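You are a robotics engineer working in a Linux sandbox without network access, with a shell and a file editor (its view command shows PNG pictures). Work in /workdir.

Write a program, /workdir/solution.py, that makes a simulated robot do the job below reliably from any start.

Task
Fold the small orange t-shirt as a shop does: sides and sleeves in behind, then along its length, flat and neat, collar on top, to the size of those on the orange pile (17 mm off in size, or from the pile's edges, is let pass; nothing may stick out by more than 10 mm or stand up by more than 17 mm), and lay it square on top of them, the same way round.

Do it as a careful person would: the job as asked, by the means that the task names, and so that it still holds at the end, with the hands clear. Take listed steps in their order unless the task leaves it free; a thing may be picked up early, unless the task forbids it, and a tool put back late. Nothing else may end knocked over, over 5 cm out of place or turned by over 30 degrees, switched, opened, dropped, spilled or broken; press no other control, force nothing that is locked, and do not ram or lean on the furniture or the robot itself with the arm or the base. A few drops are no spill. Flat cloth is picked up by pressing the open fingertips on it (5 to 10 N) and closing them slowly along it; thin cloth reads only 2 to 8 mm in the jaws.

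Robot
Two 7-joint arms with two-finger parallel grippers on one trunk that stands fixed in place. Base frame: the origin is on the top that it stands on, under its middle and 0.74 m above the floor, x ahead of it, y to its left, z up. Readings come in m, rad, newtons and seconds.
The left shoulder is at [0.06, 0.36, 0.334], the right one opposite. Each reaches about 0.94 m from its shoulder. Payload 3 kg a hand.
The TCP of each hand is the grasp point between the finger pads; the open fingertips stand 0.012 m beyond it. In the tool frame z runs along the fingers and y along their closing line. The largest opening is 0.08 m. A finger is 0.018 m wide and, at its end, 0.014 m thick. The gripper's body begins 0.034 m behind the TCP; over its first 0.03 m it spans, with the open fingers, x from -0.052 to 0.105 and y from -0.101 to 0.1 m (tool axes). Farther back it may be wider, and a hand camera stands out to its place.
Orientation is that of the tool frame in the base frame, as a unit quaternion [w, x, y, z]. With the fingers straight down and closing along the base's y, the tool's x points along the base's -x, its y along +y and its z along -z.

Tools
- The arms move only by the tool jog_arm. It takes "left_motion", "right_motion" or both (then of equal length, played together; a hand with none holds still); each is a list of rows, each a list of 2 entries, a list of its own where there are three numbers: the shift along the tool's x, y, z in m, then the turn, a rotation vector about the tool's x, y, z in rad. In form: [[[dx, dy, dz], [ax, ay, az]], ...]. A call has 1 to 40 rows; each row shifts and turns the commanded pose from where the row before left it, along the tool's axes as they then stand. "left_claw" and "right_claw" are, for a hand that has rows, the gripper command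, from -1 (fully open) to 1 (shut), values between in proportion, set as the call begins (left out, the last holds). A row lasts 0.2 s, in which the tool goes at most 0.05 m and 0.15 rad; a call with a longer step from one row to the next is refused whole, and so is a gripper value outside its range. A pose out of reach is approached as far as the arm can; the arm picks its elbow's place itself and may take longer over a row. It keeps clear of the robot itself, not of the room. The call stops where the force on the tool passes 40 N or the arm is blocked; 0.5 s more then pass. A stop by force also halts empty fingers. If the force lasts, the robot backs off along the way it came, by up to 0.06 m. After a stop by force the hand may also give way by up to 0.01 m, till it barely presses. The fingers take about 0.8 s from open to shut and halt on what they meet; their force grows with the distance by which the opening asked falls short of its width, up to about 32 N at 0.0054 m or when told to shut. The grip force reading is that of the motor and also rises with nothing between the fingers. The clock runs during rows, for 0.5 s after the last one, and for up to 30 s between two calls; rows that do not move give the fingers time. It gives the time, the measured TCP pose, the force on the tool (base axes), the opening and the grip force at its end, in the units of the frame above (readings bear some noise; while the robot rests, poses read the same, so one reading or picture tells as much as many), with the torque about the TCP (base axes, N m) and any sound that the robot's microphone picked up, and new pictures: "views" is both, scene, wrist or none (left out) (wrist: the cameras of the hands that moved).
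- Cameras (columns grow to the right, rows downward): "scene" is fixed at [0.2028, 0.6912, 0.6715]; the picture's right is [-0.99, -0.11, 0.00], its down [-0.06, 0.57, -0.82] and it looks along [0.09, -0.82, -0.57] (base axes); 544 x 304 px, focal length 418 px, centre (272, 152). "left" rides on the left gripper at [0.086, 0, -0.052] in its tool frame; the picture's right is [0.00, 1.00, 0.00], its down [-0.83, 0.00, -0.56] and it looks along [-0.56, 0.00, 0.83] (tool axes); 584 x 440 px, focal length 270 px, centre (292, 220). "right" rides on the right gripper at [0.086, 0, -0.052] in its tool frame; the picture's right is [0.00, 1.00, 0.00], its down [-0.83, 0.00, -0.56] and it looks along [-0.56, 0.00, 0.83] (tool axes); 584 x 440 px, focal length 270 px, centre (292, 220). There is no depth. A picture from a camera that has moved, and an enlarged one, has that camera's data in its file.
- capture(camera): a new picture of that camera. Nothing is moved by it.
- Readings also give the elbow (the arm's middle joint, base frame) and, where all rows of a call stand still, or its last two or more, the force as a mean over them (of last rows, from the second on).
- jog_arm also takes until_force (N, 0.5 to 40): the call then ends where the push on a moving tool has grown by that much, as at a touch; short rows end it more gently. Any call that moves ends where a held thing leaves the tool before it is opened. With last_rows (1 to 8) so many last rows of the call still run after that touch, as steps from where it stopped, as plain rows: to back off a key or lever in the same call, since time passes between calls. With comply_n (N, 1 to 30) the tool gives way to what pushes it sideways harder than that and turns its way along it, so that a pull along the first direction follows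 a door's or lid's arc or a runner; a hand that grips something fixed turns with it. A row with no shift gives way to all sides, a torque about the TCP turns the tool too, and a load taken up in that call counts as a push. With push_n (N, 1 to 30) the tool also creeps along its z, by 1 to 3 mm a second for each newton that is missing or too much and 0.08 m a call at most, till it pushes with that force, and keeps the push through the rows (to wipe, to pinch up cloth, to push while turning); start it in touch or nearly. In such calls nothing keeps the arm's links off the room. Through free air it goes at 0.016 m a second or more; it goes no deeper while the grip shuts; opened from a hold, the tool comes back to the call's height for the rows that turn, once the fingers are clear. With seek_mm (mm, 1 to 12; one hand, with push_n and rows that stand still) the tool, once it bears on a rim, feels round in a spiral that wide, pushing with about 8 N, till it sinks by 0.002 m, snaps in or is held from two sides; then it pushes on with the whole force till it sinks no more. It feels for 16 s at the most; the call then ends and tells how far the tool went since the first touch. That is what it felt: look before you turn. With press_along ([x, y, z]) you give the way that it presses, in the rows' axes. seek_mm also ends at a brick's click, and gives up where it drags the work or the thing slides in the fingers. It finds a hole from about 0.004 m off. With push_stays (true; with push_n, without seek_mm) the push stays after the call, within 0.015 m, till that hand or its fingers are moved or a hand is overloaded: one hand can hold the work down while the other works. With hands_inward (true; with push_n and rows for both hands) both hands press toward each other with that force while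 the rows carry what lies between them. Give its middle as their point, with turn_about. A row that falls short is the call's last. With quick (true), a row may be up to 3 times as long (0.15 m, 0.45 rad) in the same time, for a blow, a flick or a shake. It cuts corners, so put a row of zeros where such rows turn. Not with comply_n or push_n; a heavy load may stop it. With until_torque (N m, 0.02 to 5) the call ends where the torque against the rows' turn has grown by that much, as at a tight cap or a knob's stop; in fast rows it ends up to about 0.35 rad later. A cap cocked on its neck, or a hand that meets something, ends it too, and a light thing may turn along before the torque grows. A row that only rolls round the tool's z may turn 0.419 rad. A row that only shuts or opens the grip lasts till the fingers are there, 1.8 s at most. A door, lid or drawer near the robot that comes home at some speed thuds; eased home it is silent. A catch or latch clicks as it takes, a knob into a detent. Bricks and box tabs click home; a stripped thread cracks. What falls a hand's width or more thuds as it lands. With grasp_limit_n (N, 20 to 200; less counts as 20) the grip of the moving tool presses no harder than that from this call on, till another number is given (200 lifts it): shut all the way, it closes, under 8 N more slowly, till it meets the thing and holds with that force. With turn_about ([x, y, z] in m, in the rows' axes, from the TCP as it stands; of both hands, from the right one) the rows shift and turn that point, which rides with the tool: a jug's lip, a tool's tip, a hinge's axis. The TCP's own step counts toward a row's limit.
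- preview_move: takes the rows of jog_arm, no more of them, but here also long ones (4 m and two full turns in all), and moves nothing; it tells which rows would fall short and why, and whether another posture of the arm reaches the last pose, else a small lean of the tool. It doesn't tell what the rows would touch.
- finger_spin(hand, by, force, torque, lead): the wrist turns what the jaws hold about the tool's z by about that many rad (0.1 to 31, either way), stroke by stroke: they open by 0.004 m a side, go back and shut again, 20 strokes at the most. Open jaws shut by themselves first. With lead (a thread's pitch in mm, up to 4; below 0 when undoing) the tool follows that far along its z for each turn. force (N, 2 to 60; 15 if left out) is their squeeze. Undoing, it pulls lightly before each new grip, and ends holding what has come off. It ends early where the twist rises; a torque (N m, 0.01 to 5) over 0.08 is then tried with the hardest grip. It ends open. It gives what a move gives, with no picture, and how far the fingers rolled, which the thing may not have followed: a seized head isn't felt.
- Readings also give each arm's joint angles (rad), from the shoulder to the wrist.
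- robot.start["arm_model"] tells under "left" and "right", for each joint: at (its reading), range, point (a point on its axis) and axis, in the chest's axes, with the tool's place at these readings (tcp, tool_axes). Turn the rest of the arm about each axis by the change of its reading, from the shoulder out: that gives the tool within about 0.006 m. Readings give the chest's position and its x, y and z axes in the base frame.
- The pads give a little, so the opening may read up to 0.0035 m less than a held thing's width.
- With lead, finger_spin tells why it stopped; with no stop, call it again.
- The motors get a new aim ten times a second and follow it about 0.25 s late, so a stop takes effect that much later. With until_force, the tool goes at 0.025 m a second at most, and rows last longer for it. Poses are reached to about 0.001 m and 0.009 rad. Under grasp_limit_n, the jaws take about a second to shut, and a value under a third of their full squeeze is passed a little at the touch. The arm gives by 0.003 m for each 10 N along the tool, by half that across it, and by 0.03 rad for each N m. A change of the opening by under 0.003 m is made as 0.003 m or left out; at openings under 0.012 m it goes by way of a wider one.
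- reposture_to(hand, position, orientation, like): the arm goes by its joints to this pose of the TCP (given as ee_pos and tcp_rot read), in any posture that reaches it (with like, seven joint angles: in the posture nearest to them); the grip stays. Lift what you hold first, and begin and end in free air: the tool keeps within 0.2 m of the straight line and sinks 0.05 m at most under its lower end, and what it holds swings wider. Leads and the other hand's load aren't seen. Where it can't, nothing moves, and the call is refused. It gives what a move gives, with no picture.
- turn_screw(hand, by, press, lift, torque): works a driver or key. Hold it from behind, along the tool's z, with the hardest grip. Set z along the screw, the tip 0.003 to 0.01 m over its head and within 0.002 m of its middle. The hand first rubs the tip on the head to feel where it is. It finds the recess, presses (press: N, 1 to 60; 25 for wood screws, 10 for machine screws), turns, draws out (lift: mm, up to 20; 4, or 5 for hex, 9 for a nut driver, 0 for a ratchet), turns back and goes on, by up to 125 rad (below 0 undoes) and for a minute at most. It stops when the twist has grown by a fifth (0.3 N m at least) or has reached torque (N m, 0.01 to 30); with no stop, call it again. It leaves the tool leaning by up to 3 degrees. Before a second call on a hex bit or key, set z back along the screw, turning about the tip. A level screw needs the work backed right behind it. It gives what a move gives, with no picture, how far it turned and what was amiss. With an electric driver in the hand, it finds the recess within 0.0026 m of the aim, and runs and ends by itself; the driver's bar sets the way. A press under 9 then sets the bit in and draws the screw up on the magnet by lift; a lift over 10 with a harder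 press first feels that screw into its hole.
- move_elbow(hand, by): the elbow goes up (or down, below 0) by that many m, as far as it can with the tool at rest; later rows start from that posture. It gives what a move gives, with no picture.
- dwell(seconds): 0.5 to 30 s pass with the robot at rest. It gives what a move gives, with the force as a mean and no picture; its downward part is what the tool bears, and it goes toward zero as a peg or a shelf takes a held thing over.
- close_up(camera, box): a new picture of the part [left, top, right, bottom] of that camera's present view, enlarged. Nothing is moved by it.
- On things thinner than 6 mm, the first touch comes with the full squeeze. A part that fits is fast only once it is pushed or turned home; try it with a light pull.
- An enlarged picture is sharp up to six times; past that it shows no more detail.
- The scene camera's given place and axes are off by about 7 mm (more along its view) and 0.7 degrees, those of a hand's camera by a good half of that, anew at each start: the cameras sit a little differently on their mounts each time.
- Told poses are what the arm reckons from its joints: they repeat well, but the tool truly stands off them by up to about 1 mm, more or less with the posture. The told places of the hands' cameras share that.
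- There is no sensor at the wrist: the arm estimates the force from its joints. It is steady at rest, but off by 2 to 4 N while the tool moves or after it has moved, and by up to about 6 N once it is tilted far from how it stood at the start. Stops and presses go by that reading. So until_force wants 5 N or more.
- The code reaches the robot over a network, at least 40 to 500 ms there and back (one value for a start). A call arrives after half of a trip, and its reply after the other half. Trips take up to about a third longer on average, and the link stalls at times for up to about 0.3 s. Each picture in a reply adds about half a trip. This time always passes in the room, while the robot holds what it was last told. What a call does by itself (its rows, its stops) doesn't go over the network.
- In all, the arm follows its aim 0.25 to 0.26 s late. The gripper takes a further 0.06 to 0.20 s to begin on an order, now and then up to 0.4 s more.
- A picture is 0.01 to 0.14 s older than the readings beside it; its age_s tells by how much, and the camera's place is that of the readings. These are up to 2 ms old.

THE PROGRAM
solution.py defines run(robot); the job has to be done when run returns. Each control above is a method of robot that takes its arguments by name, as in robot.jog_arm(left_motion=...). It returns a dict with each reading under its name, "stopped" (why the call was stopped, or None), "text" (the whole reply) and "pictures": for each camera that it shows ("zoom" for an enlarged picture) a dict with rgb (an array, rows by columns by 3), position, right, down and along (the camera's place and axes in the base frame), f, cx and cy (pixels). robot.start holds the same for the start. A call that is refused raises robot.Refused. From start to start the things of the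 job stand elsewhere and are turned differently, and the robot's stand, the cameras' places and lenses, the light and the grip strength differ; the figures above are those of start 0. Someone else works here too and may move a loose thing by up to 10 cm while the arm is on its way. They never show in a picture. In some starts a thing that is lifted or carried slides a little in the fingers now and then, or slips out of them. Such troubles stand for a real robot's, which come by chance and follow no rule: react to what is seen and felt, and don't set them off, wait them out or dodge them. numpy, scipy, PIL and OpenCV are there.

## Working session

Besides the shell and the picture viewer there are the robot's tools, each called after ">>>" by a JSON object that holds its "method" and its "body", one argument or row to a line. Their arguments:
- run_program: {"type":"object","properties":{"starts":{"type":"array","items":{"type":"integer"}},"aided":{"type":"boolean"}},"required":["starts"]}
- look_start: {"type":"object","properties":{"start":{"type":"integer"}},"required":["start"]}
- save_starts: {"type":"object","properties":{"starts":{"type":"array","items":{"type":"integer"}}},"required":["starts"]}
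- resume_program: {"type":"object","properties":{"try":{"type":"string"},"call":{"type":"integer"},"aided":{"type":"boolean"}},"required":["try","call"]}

Start 0 reads:
time_s: 0.0
left_ee_pos: [0.4856, 0.2783, 0.2802]
left_tcp_rot: [0.0, 0.0, 1.0, 0.0]
left_wrist_force: [0.0, 0.0, 0.0]
left_torque: [0.0, 0.0, 0.0]
left_grip_width: 0.08
left_grasp_force: 0.1
left_joint angles: [0.072, -0.279, 0.117, 2.517, 0.042, 0.902, 0.159]
left_elbow: [0.0509, 0.3509, 0.66]
right_ee_pos: [0.5169, -0.1312, 0.287]
right_tcp_rot: [0.0, 0.0, 1.0, 0.0]
right_wrist_force: [0.0, 0.0, 0.0]
right_torque: [0.0, 0.0, 0.0]
right_grip_width: 0.08
right_grasp_force: 0.0
right_joint angles: [-0.328, -0.08, 0.782, 2.258, 0.07, 0.941, 0.412]
right_elbow: [0.11, -0.3159, 0.6539]
chest position: [-0.0001, 0.0, 0.3341]
chest axes: [[1.0, 0.0002, 0.0], [-0.0002, 1.0, 0.0], [0.0, 0.0, 1.0]]
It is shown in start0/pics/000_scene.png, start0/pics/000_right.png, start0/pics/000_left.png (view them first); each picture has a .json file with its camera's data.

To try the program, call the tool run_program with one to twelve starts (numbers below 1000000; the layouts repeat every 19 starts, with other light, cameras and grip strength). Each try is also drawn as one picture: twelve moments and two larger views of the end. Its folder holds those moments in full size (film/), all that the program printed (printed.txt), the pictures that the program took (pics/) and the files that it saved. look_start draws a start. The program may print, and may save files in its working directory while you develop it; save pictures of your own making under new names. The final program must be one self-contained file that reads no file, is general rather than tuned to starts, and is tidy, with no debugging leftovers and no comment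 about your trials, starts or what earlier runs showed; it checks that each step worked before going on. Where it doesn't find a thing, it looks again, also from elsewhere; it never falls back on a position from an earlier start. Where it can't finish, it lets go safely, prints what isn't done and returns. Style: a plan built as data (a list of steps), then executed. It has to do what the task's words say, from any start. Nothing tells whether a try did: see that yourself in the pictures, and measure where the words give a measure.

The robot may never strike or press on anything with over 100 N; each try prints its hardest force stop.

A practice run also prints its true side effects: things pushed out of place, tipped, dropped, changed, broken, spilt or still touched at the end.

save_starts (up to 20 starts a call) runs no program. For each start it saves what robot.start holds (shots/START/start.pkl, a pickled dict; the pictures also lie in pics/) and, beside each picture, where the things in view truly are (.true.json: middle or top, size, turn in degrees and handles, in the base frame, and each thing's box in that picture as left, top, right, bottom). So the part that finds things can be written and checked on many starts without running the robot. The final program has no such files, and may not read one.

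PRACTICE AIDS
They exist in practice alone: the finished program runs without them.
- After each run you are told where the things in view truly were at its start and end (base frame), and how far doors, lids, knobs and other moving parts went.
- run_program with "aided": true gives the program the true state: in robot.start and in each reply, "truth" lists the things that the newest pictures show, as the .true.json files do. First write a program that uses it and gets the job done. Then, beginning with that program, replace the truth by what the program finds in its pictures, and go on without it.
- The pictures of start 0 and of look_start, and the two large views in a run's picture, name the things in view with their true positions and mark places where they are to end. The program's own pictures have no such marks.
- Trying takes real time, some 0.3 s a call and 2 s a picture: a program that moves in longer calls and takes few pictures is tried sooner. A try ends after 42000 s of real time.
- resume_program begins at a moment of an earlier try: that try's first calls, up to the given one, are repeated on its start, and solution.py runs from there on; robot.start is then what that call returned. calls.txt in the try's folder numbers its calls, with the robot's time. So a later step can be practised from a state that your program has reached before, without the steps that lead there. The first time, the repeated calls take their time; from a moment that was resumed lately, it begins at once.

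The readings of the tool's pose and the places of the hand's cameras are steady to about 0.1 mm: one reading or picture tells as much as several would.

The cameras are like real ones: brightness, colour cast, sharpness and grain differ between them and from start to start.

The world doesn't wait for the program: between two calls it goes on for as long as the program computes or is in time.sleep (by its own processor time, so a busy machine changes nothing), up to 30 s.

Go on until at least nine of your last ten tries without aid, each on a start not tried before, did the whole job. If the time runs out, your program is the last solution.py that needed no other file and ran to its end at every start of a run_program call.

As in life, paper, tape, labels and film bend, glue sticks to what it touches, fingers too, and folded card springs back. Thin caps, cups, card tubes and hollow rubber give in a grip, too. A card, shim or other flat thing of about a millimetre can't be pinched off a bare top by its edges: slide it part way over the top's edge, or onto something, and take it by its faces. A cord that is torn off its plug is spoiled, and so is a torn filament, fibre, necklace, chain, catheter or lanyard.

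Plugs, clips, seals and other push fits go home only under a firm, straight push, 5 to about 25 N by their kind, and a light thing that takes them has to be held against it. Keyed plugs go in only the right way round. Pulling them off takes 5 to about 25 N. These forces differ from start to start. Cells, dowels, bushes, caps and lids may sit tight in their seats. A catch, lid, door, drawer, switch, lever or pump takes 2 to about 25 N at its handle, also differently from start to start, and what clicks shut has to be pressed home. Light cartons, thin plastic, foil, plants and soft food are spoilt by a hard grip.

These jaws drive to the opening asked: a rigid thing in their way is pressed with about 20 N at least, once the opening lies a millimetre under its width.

```bash
cd /workdir; ls -laR . | head -60; cat start0/pics/*.json; nproc; python3 -V
```

```text
.:
total 16
drwxr-xr-x  4 agent agent 4096 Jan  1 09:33 .
drwxr-xr-x 22 root  root  4096 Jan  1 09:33 ..
drwxr-xr-x  2 agent agent 4096 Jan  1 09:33 pics
drwxr-xr-x  3 agent agent 4096 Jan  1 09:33 start0

./pics:
total 8
drwxr-xr-x 2 agent agent 4096 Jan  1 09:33 .
drwxr-xr-x 4 agent agent 4096 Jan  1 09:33 ..

./start0:
total 12
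drwxr-xr-x 3 agent agent 4096 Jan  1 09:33 .
drwxr-xr-x 4 agent agent 4096 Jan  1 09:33 ..
drwxr-xr-x 2 agent agent 4096 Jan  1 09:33 pics

./start0/pics:
total 992
drwxr-xr-x 2 agent agent   4096 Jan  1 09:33 .
drwxr-xr-x 3 agent agent   4096 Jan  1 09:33 ..
-rw-r--r-- 1 agent agent    193 Jan  1  1970 000_left.json
-rw-r--r-- 1 agent agent 353385 Jan  1  1970 000_left.png
-rw-r--r-- 1 agent agent    195 Jan  1  1970 000_right.json
-rw-r--r-- 1 agent agent 403324 Jan  1  1970 000_right.png
-rw-r--r-- 1 agent agent    198 Jan  1  1970 000_scene.json
-rw-r--r-- 1 agent agent 232166 Jan  1  1970 000_scene.png
{"position": [0.3986, 0.2776, 0.3328], "right": [-0.0, 1.0, -0.001], "down": [0.8262, 0.0006, 0.5635], "along": [0.5635, -0.0009, -0.8262], "f": 269.6, "cx": 292.0, "cy": 220.0, "age_s": 0.104}{"position": [0.4306, -0.1308, 0.3388], "right": [0.0001, 1.0, -0.0005], "down": [0.8265, 0.0001, 0.563], "along": [0.563, -0.0004, -0.8265], "f": 269.6, "cx": 292.0, "cy": 220.0, "age_s": 0.074}{"position": [0.2028, 0.6912, 0.6715], "right": [-0.994, -0.1095, 0.0], "down": [-0.0627, 0.5687, -0.8202], "along": [0.0898, -0.8153, -0.5721], "f": 417.6, "cx": 272.0, "cy": 152.0, "age_s": 0.075}2
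Python 3.13.15
```

View /workdir/start0/pics/000_scene.png

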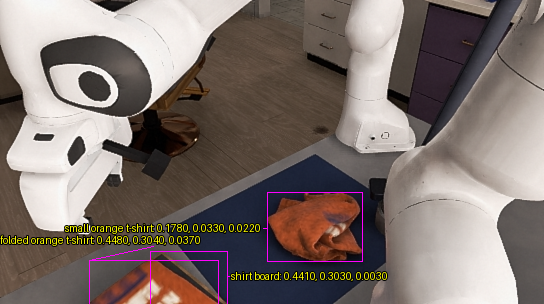

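View /workdir/start0/pics/000_right.png

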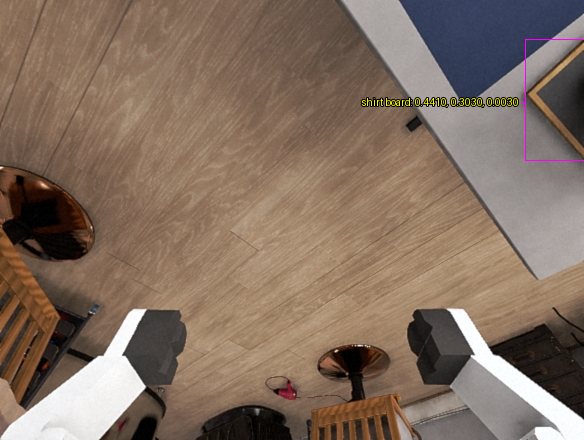

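View /workdir/start0/pics/000_left.png

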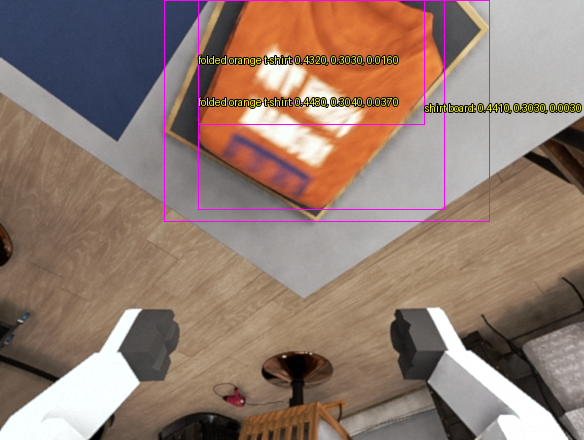

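>>> {"method": "save_starts", "body": {
  "starts": [0,1,2,3,4,5,6,7,8,9,10,11,12,13,14,15,16,17,18]
}}

```text
shots/0: start.pkl, pics/000_scene.true.json, pics/000_right.true.json, pics/000_left.true.json
shots/1: start.pkl, pics/000_scene.true.json, pics/000_right.true.json, pics/000_left.true.json
shots/2: start.pkl, pics/000_scene.true.json, pics/000_right.true.json, pics/000_left.true.json
shots/3: start.pkl, pics/000_scene.true.json, pics/000_right.true.json, pics/000_left.true.json
shots/4: start.pkl, pics/000_scene.true.json, pics/000_right.true.json, pics/000_left.true.json
shots/5: start.pkl, pics/000_scene.true.json, pics/000_right.true.json, pics/000_left.true.json
shots/6: start.pkl, pics/000_scene.true.json, pics/000_right.true.json, pics/000_left.true.json
shots/7: start.pkl, pics/000_scene.true.json, pics/000_right.true.json, pics/000_left.true.json
shots/8: start.pkl, pics/000_scene.true.json, pics/000_right.true.json, pics/000_left.true.json
shots/9: start.pkl, pics/000_scene.true.json, pics/000_right.true.json, pics/000_left.true.json
shots/10: start.pkl, pics/000_scene.true.json, pics/000_right.true.json, pics/000_left.true.json
shots/11: start.pkl, pics/000_scene.true.json, pics/000_right.true.json, pics/000_left.true.json
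shots/12: start.pkl, pics/000_scene.true.json, pics/000_right.true.json, pics/000_left.true.json
shots/13: start.pkl, pics/000_scene.true.json, pics/000_right.true.json, pics/000_left.true.json
shots/14: start.pkl, pics/000_scene.true.json, pics/000_right.true.json, pics/000_left.true.json
shots/15: start.pkl, pics/000_scene.true.json, pics/000_right.true.json, pics/000_left.true.json
shots/16: start.pkl, pics/000_scene.true.json, pics/000_right.true.json, pics/000_left.true.json
shots/17: start.pkl, pics/000_scene.true.json, pics/000_right.true.json, pics/000_left.true.json
shots/18: start.pkl, pics/000_scene.true.json, pics/000_right.true.json, pics/000_left.true.json
```

>>> {"method": "look_start", "body": {
  "start": 1
}}

```text
time_s: 0.0
left_ee_pos: [0.4417, 0.3641, 0.3409]
left_tcp_rot: [0.0, -0.001, 1.0, 0.0]
left_wrist_force: [0.0, 0.0, 0.0]
left_torque: [0.0, 0.0, 0.0]
left_grip_width: 0.0801
left_grasp_force: 0.0
left_joint angles: [-0.026, -0.522, 0.014, 2.564, 0.009, 1.1, -0.016]
left_elbow: [-0.0261, 0.3569, 0.6489]
right_ee_pos: [0.6423, -0.0287, 0.2734]
right_tcp_rot: [0.0, 0.0, 1.0, 0.0]
right_wrist_force: [0.0, 0.0, 0.0]
right_torque: [0.0, 0.0, 0.0]
right_grip_width: 0.0801
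right_grasp_force: 0.1
right_joint angles: [0.445, 0.422, 0.084, 1.641, -0.038, 1.08, 0.541]
right_elbow: [0.2418, -0.2659, 0.589]
chest position: [-0.0, -0.0001, 0.334]
chest axes: [[1.0, 0.0, 0.0], [0.0, 1.0, 0.0], [0.0, 0.0, 1.0]]
pictures: runs/002_start1/pics/000_scene.png, runs/002_start1/pics/000_right.png, runs/002_start1/pics/000_left.png
```

```bash
cd /workdir; ls shots/0 shots/0/pics; for s in 0 1; do for c in scene left right; do echo $s $c; cat shots/$s/pics/000_$c.true.json; echo; done; done; python3 -c "
import pickle
d=pickle.load(open('shots/0/start.pkl','rb'))
for k,v in d.items():
    if k!='pictures': print(k,':',v)
print(d['pictures']['scene'].keys())
"; pip list 2>/dev/null; free -g; which gcc g++ cc clang
```

```text
shots/0:
pics
start.pkl

shots/0/pics:
000_left.json
000_left.png
000_left.true.json
000_right.json
000_right.png
000_right.true.json
000_scene.json
000_scene.png
000_scene.true.json
0 scene
{"time_s": 0.0, "things": [{"name": "small orange t-shirt", "centre": [0.178, 0.033, 0.022], "corners": [[0.259, -0.044, 0.015], [0.252, 0.094, 0.016], [0.089, 0.099, 0.01], [0.119, -0.082, 0.005]], "top_z": 0.065, "own_corners": [[0.227, 0.007, 0.003], [0.171, 0.033, 0.002], [0.208, 0.097, 0.001], [0.114, -0.072, 0.002]], "lies_open": 0.22, "neck": [0.122, 0.048, 0.002], "box": [267, 192, 362, 261]}, {"name": "folded orange t-shirt", "centre": [0.448, 0.304, 0.037], "size": [0.189, 0.229, 0.021], "yaw": 57.0, "tilt": 0, "foot_top_z": [0.027, 0.048], "box": [89, 260, 218, 304]}, {"name": "folded orange t-shirt", "centre": [0.432, 0.303, 0.016], "size": [0.189, 0.229, 0.021], "yaw": 54.0, "tilt": 0, "foot_top_z": [0.004, 0.028]}, {"name": "shirt board", "centre": [0.441, 0.303, 0.003], "size": [0.23, 0.28, 0.006], "yaw": 55.0, "tilt": 0, "foot_top_z":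 [0.0, 0.006], "box": [150, 251, 227, 304]}]}
0 left
{"time_s": 0.0, "things": [{"name": "small orange t-shirt", "centre": [0.178, 0.033, 0.022], "corners": [[0.259, -0.044, 0.015], [0.252, 0.094, 0.016], [0.089, 0.099, 0.01], [0.119, -0.082, 0.005]], "top_z": 0.065, "own_corners": [[0.227, 0.007, 0.003], [0.171, 0.033, 0.002], [0.208, 0.097, 0.001], [0.114, -0.072, 0.002]], "lies_open": 0.22, "neck": [0.122, 0.048, 0.002]}, {"name": "folded orange t-shirt", "centre": [0.448, 0.304, 0.037], "size": [0.189, 0.229, 0.021], "yaw": 57.0, "tilt": 0, "foot_top_z": [0.027, 0.048], "box": [198, 0, 444, 209]}, {"name": "folded orange t-shirt", "centre": [0.432, 0.303, 0.016], "size": [0.189, 0.229, 0.021], "yaw": 54.0, "tilt": 0, "foot_top_z": [0.004, 0.028], "box": [198, 0, 424, 124]}, {"name": "shirt board", "centre": [0.441, 0.303, 0.003], "size": [0.23, 0.28, 0.006], "yaw": 55.0, "tilt": 0, "foot_top_z": [0.0, 0.006], "box": [164, 0, 489, 221]}]}
0 right
{"time_s": 0.0, "things": [{"name": "small orange t-shirt", "centre": [0.178, 0.033, 0.022], "corners": [[0.259, -0.044, 0.015], [0.252, 0.094, 0.016], [0.089, 0.099, 0.01], [0.119, -0.082, 0.005]], "top_z": 0.065, "own_corners": [[0.227, 0.007, 0.003], [0.171, 0.033, 0.002], [0.208, 0.097, 0.001], [0.114, -0.072, 0.002]], "lies_open": 0.22, "neck": [0.122, 0.048, 0.002]}, {"name": "folded orange t-shirt", "centre": [0.448, 0.304, 0.037], "size": [0.189, 0.229, 0.021], "yaw": 57.0, "tilt": 0, "foot_top_z": [0.027, 0.048]}, {"name": "folded orange t-shirt", "centre": [0.432, 0.303, 0.016], "size": [0.189, 0.229, 0.021], "yaw": 54.0, "tilt": 0, "foot_top_z": [0.004, 0.028]}, {"name": "shirt board", "centre": [0.441, 0.303, 0.003], "size": [0.23, 0.28, 0.006], "yaw": 55.0, "tilt": 0, "foot_top_z": [0.0, 0.006], "box": [525, 39,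 584, 160]}]}
1 scene
{"time_s": 0.0, "things": [{"name": "small orange t-shirt", "centre": [0.265, 0.038, 0.022], "corners": [[0.351, -0.035, 0.015], [0.335, 0.103, 0.016], [0.172, 0.098, 0.011], [0.214, -0.08, 0.005]], "top_z": 0.065, "own_corners": [[0.316, 0.015, 0.003], [0.258, 0.037, 0.002], [0.291, 0.103, 0.001], [0.207, -0.071, 0.002]], "lies_open": 0.22, "neck": [0.209, 0.049, 0.002], "box": [182, 157, 263, 219]}, {"name": "folded orange t-shirt", "centre": [0.531, 0.274, 0.037], "size": [0.189, 0.229, 0.021], "yaw": 51.0, "tilt": 0, "foot_top_z": [0.027, 0.048], "box": [273, 226, 394, 304]}, {"name": "folded orange t-shirt", "centre": [0.517, 0.276, 0.016], "size": [0.189, 0.229, 0.021], "yaw": 49.0, "tilt": 0, "foot_top_z": [0.004, 0.028], "box": [272, 256, 296, 304]}, {"name": "shirt board", "centre": [0.524, 0.274, 0.003], "size": [0.23, 0.28, 0.006], "yaw": 50.0, "tilt": 0, "foot_top_z": [0.0, 0.006], "box": [249, 212, 411, 304]}]}
1 left
{"time_s": 0.0, "things": [{"name": "small orange t-shirt", "centre": [0.265, 0.038, 0.022], "corners": [[0.351, -0.035, 0.015], [0.335, 0.103, 0.016], [0.172, 0.098, 0.011], [0.214, -0.08, 0.005]], "top_z": 0.065, "own_corners": [[0.316, 0.015, 0.003], [0.258, 0.037, 0.002], [0.291, 0.103, 0.001], [0.207, -0.071, 0.002]], "lies_open": 0.22, "neck": [0.209, 0.049, 0.002], "box": [0, 0, 48, 43]}, {"name": "folded orange t-shirt", "centre": [0.531, 0.274, 0.037], "size": [0.189, 0.229, 0.021], "yaw": 51.0, "tilt": 0, "foot_top_z": [0.027, 0.048], "box": [144, 81, 315, 248]}, {"name": "folded orange t-shirt", "centre": [0.517, 0.276, 0.016], "size": [0.189, 0.229, 0.021], "yaw": 49.0, "tilt": 0, "foot_top_z": [0.004, 0.028], "box": [145, 71, 313, 183]}, {"name": "shirt board", "centre": [0.524, 0.274, 0.003], "size": [0.23, 0.28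, 0.006], "yaw": 50.0, "tilt": 0, "foot_top_z": [0.0, 0.006], "box": [120, 14, 350, 254]}]}
1 right
{"time_s": 0.0, "things": [{"name": "small orange t-shirt", "centre": [0.265, 0.038, 0.022], "corners": [[0.351, -0.035, 0.015], [0.335, 0.103, 0.016], [0.172, 0.098, 0.011], [0.214, -0.08, 0.005]], "top_z": 0.065, "own_corners": [[0.316, 0.015, 0.003], [0.258, 0.037, 0.002], [0.291, 0.103, 0.001], [0.207, -0.071, 0.002]], "lies_open": 0.22, "neck": [0.209, 0.049, 0.002]}, {"name": "folded orange t-shirt", "centre": [0.531, 0.274, 0.037], "size": [0.189, 0.229, 0.021], "yaw": 51.0, "tilt": 0, "foot_top_z": [0.027, 0.048], "box": [493, 0, 584, 152]}, {"name": "folded orange t-shirt", "centre": [0.517, 0.276, 0.016], "size": [0.189, 0.229, 0.021], "yaw": 49.0, "tilt": 0, "foot_top_z": [0.004, 0.028], "box": [483, 0, 546, 136]}, {"name": "shirt board", "centre": [0.524, 0.274, 0.003], "size": [0.23, 0.28, 0.006], "yaw": 50.0, "tilt": 0, "foot_top_z": [0.0, 0.006], "box": [423, 0, 564, 174]}]}
stopped : None
text : time_s: 0.0
left_ee_pos: [0.4856, 0.2783, 0.2802]
left_tcp_rot: [0.0, 0.0, 1.0, 0.0]
left_wrist_force: [0.0, 0.0, 0.0]
left_torque: [0.0, 0.0, 0.0]
left_grip_width: 0.08
left_grasp_force: 0.1
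left_joint angles: [0.072, -0.279, 0.117, 2.517, 0.042, 0.902, 0.159]
left_elbow: [0.0509, 0.3509, 0.66]
right_ee_pos: [0.5169, -0.1312, 0.287]
right_tcp_rot: [0.0, 0.0, 1.0, 0.0]
right_wrist_force: [0.0, 0.0, 0.0]
right_torque: [0.0, 0.0, 0.0]
right_grip_width: 0.08
right_grasp_force: 0.0
right_joint angles: [-0.328, -0.08, 0.782, 2.258, 0.07, 0.941, 0.412]
right_elbow: [0.11, -0.3159, 0.6539]
chest position: [-0.0001, 0.0, 0.3341]
chest axes: [[1.0, 0.0002, 0.0], [-0.0002, 1.0, 0.0], [0.0, 0.0, 1.0]]
time_s : 0.0
left_ee_pos : [0.4856, 0.2783, 0.2802]
left_tcp_rot : [0.0, 0.0, 1.0, 0.0]
left_wrist_force : [0.0, 0.0, 0.0]
left_torque : [0.0, 0.0, 0.0]
left_grip_width : 0.08
left_grasp_force : 0.1
left_joint angles : [0.072, -0.279, 0.117, 2.517, 0.042, 0.902, 0.159]
left_elbow : [0.0509, 0.3509, 0.66]
right_ee_pos : [0.5169, -0.1312, 0.287]
right_tcp_rot : [0.0, 0.0, 1.0, 0.0]
right_wrist_force : [0.0, 0.0, 0.0]
right_torque : [0.0, 0.0, 0.0]
right_grip_width : 0.08
right_grasp_force : 0.0
right_joint angles : [-0.328, -0.08, 0.782, 2.258, 0.07, 0.941, 0.412]
right_elbow : [0.11, -0.3159, 0.6539]
chest position : [-0.0001, 0.0, 0.3341]
chest axes : [[1.0, 0.0002, 0.0], [-0.0002, 1.0, 0.0], [0.0, 0.0, 1.0]]
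arm_model : {'left': {'at': [0.07121, -0.27855, 0.11659, 2.51659, 0.04102, 0.90181, 0.1583], 'range': [[-2.86234, 2.86234], [-1.72788, 1.72788], [-2.86234, 2.86234], [0.10472, 3.03687], [-2.86234, 2.86234], [-0.57596, 3.12414], [-3.64774, 2.07694]], 'point': [[0.06, 0.36, 0.0], [0.06, 0.36, 0.0], [-0.0267, 0.3662, 0.3038], [0.0512, 0.351, 0.3264], [0.3987, 0.2922, 0.1531], [0.3987, 0.2922, 0.1531], [0.4857, 0.2784, 0.0461]], 'axis': [[0.0, 0.0, -1.0], [0.0711, 0.9975, 0.0], [0.2743, -0.0196, -0.9614], [0.1822, 0.9827, 0.032], [-0.775, 0.1235, 0.6198], [0.1571, 0.9876, -0.0003], [-0.0004, 0.0003, 1.0]], 'slides': [False, False, False, False, False, False, False], 'tcp': [0.4857, 0.2783, -0.0539], 'tool_axes': [[-1.0, -0.0005, -0.0004], [-0.0005, 1.0, -0.0003], [0.0004, -0.0003, -1.0]]}, 'right': {'at': [-0.32742, -0.08029, 0.78226, 2.25863, 0.06999, 0.94108, 0.41172], 'range': [[-2.86234, 2.86234], [-1.72788, 1.72788], [-2.86234, 2.86234], [0.10472, 3.03687], [-2.86234, 2.86234], [-0.57596, 3.12414], [-3.64774, 2.07694]], 'point': [[0.06, -0.36, 0.0], [0.06, -0.36, 0.0], [0.036, -0.3519, 0.315], [0.1099, -0.3155, 0.3197], [0.4364, -0.1665, 0.1601], [0.4364, -0.1665, 0.1601], [0.517, -0.1313, 0.0531]], 'axis': [[0.0, 0.0, 1.0], [0.3216, 0.9469, 0.0], [-0.0759, 0.0258, 0.9968], [-0.4373, 0.8976, -0.0565], [0.7405, 0.3237, -0.589], [-0.4005, 0.9163, 0.0001], [-0.0001, 0.0, -1.0]], 'slides': [False, False, False, False, False, False, False], 'tcp': [0.517, -0.1313, -0.0469], 'tool_axes': [[-1.0, -0.0003, 0.0001], [-0.0003, 1.0, 0.0], [-0.0001, 0.0, -1.0]]}}
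dict_keys(['position', 'right', 'down', 'along', 'f', 'cx', 'cy', 'age_s', 'rgb'])
               total        used        free      shared  buff/cache   available
Mem:               3           0           3           0           0           3
Swap:              0           0           0which: no gcc in (/usr/local/sbin:/usr/local/bin:/usr/sbin:/usr/bin:/sbin:/bin)
which: no g++ in (/usr/local/sbin:/usr/local/bin:/usr/sbin:/usr/bin:/sbin:/bin)
which: no cc in (/usr/local/sbin:/usr/local/bin:/usr/sbin:/usr/bin:/sbin:/bin)
which: no clang in (/usr/local/sbin:/usr/local/bin:/usr/sbin:/usr/bin:/sbin:/bin)
```

```bash
cd /workdir; cat > mont.py <<'E'
import pickle,numpy as np
from PIL import Image,ImageDraw
for k,(a,b) in enumerate([(0,7),(7,13),(13,19)]):
    W=Image.new('RGB',(544+2*404,304*(b-a)))
    for s in range(a,b):
        d=pickle.load(open(f'shots/{s}/start.pkl','rb'))['pictures']
        y=304*(s-a)
        W.paste(Image.fromarray(d['scene']['rgb']),(0,y))
        W.paste(Image.fromarray(d['left']['rgb']).resize((404,304)),(544,y))
        W.paste(Image.fromarray(d['right']['rgb']).resize((404,304)),(948,y))
        ImageDraw.Draw(W).text((3,y+3),str(s),fill='yellow')
    W.save(f'/tmp/m{k}.png')
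E
python3 mont.py
```

```text
(no output)
```

View /tmp/m0.png

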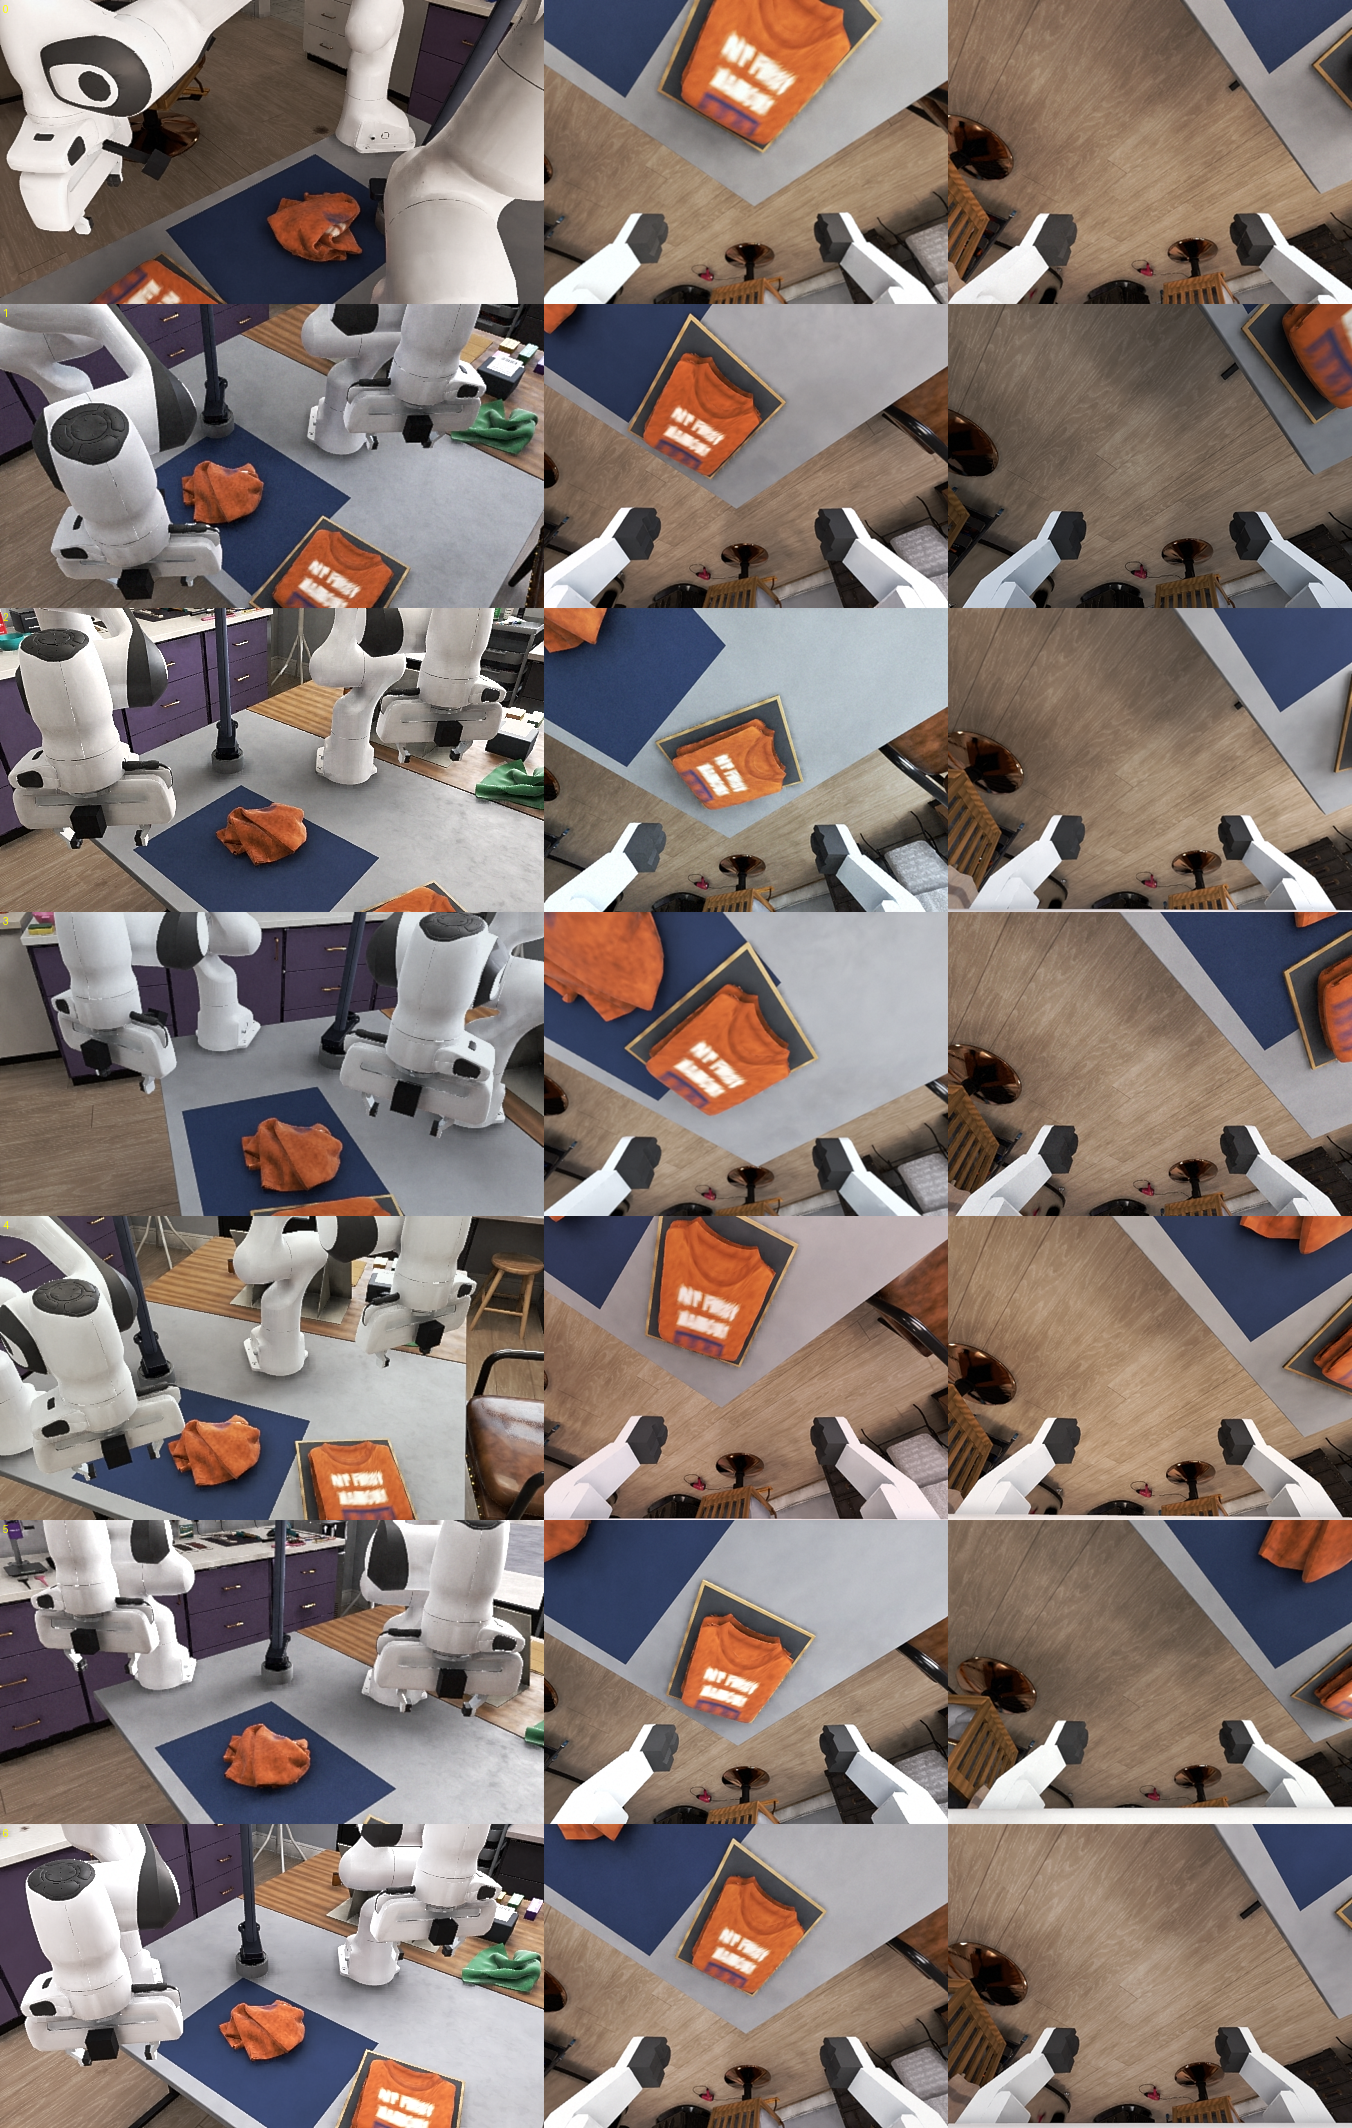

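```bash
cd /workdir; cat > tr.py <<'E'
import json,pickle,numpy as np
np.set_printoptions(precision=3,suppress=True,linewidth=200)
for s in range(19):
    T={}
    L=[]
    for c in ['scene','left','right']:
        for t in json.load(open(f'shots/{s}/pics/000_{c}.true.json'))['things']:
            k=(t['name'],tuple(t['centre']))
            T[k]=t
    d=pickle.load(open(f'shots/{s}/start.pkl','rb'))
    sh=[t for t in T.values() if t['name'].startswith('small')][0]
    oc=np.array(sh['own_corners']); v=oc[3]-oc[2]
    print(s,'shirt',sh['centre'],sh['lies_open'],sh['top_z'],'ang %.0f len %.3f'%(np.degrees(np.arctan2(v[1],v[0])),np.linalg.norm(v)),[ (t['name'][:6],t['centre'],t.get('yaw')) for t in T.values() if t is not sh], 'cam',np.round(d['pictures']['scene']['position'],2), d['chest position'], np.round(d['arm_model']['left']['point'][0],3))
E
python3 tr.py; python3 -c "
import numpy,scipy,cv2,PIL;print(numpy.__version__,scipy.__version__,cv2.__version__,PIL.__version__)"; ls /usr/local/lib/python3.13/site-packages
```

```text
0 shirt [0.178, 0.033, 0.022] 0.22 0.065 ang -119 len 0.193 [('folded', [0.448, 0.304, 0.037], 57.0), ('folded', [0.432, 0.303, 0.016], 54.0), ('shirt ', [0.441, 0.303, 0.003], 55.0)] cam [0.2  0.69 0.67] [-0.0001, 0.0, 0.3341] [0.06 0.36 0.  ]
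1 shirt [0.265, 0.038, 0.022] 0.22 0.065 ang -116 len 0.193 [('folded', [0.531, 0.274, 0.037], 51.0), ('folded', [0.517, 0.276, 0.016], 49.0), ('shirt ', [0.524, 0.274, 0.003], 50.0)] cam [0.93 0.14 0.8 ] [-0.0, -0.0001, 0.334] [0.06 0.36 0.  ]
2 shirt [0.333, 0.108, 0.022] 0.22 0.065 ang -94 len 0.193 [('folded', [0.67, 0.362, 0.037], 23.0), ('folded', [0.661, 0.365, 0.016], 20.0), ('shirt ', [0.664, 0.365, 0.003], 22.0)] cam [1.13 0.07 0.69] [-0.0, -0.0, 0.3342] [0.06 0.36 0.  ]
3 shirt [0.41, 0.063, 0.022] 0.21 0.065 ang -87 len 0.193 [('folded', [0.593, 0.224, 0.037], 37.0), ('folded', [0.588, 0.234, 0.016], 35.0), ('shirt ', [0.586, 0.225, 0.003], 36.0)] cam [1.   0.3  0.66] [-0.0, 0.0001, 0.3341] [0.06 0.36 0.  ]
4 shirt [0.325, 0.08, 0.022] 0.22 0.065 ang -123 len 0.193 [('folded', [0.551, 0.309, 0.037], 69.0), ('folded', [0.541, 0.309, 0.016], 67.0), ('shirt ', [0.545, 0.306, 0.003], 68.0)] cam [ 0.99 -0.09  0.77] [-0.0, -0.0001, 0.334] [0.06 0.36 0.  ]
5 shirt [0.418, 0.038, 0.022] 0.22 0.065 ang -128 len 0.193 [('folded', [0.731, 0.302, 0.037], 65.0), ('folded', [0.719, 0.302, 0.016], 63.0), ('shirt ', [0.725, 0.3, 0.003], 64.0)] cam [1.18 0.15 0.64] [-0.0001, -0.0, 0.3342] [0.06 0.36 0.  ]
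6 shirt [0.281, 0.017, 0.022] 0.22 0.065 ang -104 len 0.192 [('folded', [0.564, 0.268, 0.037], 59.0), ('folded', [0.548, 0.266, 0.016], 56.0), ('shirt ', [0.557, 0.267, 0.003], 57.0)] cam [ 1.04 -0.08  0.76] [-0.0, -0.0001, 0.3341] [0.06 0.36 0.  ]
7 shirt [0.294, 0.146, 0.022] 0.22 0.065 ang -97 len 0.193 [('folded', [0.537, 0.405, 0.037], 27.0), ('folded', [0.529, 0.41, 0.016], 24.0), ('shirt ', [0.53, 0.407, 0.003], 26.0)] cam [1.11 0.21 0.6 ] [-0.0, 0.0001, 0.334] [0.06 0.36 0.  ]
8 shirt [0.315, 0.054, 0.022] 0.22 0.065 ang -110 len 0.193 [('folded', [0.496, 0.227, 0.037], 55.0), ('folded', [0.48, 0.226, 0.016], 53.0), ('shirt ', [0.489, 0.226, 0.003], 54.0)] cam [0.86 0.38 0.85] [-0.0001, -0.0002, 0.3339] [0.06 0.36 0.  ]
9 shirt [0.322, 0.066, 0.022] 0.22 0.065 ang -131 len 0.193 [('folded', [0.589, 0.31, 0.037], 74.0), ('folded', [0.582, 0.311, 0.016], 71.0), ('shirt ', [0.583, 0.307, 0.003], 73.0)] cam [1.1  0.01 0.78] [0.0001, 0.0001, 0.334] [0.06 0.36 0.  ]
10 shirt [0.467, 0.026, 0.022] 0.22 0.065 ang -99 len 0.193 [('folded', [0.593, 0.248, 0.037], 38.0), ('folded', [0.589, 0.258, 0.016], 35.0), ('shirt ', [0.586, 0.249, 0.003], 36.0)] cam [ 0.94 -0.13  0.77] [-0.0003, 0.0001, 0.334] [0.06 0.36 0.  ]
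11 shirt [0.405, 0.122, 0.022] 0.22 0.065 ang -111 len 0.192 [('folded', [0.634, 0.386, 0.037], 60.0), ('folded', [0.618, 0.384, 0.016], 57.0), ('shirt ', [0.627, 0.384, 0.003], 59.0)] cam [0.94 0.24 0.79] [-0.0001, -0.0, 0.3341] [0.06 0.36 0.  ]
12 shirt [0.2, 0.043, 0.022] 0.22 0.065 ang -102 len 0.193 [('folded', [0.488, 0.31, 0.037], 55.0), ('folded', [0.471, 0.309, 0.016], 52.0), ('shirt ', [0.481, 0.309, 0.003], 54.0)] cam [0.9  0.63 0.6 ] [0.0, -0.0, 0.334] [0.06 0.36 0.  ]
13 shirt [0.351, 0.061, 0.022] 0.22 0.065 ang -123 len 0.193 [('folded', [0.572, 0.166, 0.037], 45.0), ('folded', [0.563, 0.171, 0.016], 42.0), ('shirt ', [0.565, 0.166, 0.003], 43.0)] cam [1.08 0.1  0.77] [-0.0001, -0.0001, 0.3339] [0.06 0.36 0.  ]
14 shirt [0.248, 0.156, 0.022] 0.22 0.065 ang -117 len 0.192 [('folded', [0.51, 0.29, 0.037], 60.0), ('folded', [0.494, 0.288, 0.016], 58.0), ('shirt ', [0.503, 0.289, 0.003], 59.0)] cam [0.79 0.43 0.88] [0.0, 0.0002, 0.334] [0.06 0.36 0.  ]
15 shirt [0.289, 0.151, 0.022] 0.22 0.065 ang -109 len 0.194 [('folded', [0.561, 0.423, 0.037], 66.0), ('folded', [0.549, 0.423, 0.016], 63.0), ('shirt ', [0.554, 0.421, 0.003], 65.0)] cam [0.85 0.59 0.68] [0.0001, 0.0, 0.3342] [0.06 0.36 0.  ]
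16 shirt [0.389, 0.03, 0.022] 0.22 0.065 ang -93 len 0.193 [('folded', [0.645, 0.24, 0.037], 45.0), ('folded', [0.635, 0.245, 0.016], 43.0), ('shirt ', [0.638, 0.24, 0.003], 44.0)] cam [0.17 0.6  0.63] [0.0001, -0.0, 0.3339] [0.06 0.36 0.  ]
17 shirt [0.276, 0.008, 0.022] 0.22 0.065 ang -104 len 0.193 [('folded', [0.623, 0.245, 0.037], 28.0), ('folded', [0.616, 0.251, 0.016], 25.0), ('shirt ', [0.617, 0.247, 0.003], 27.0)] cam [1.04 0.14 0.63] [-0.0002, -0.0002, 0.3341] [0.06 0.36 0.  ]
18 shirt [0.213, -0.051, 0.022] 0.22 0.065 ang -120 len 0.193 [('folded', [0.422, 0.192, 0.037], 57.0), ('shirt ', [0.415, 0.191, 0.003], 56.0)] cam [0.94 0.55 0.66] [0.0001, 0.0001, 0.3339] [0.06 0.36 0.  ]
```

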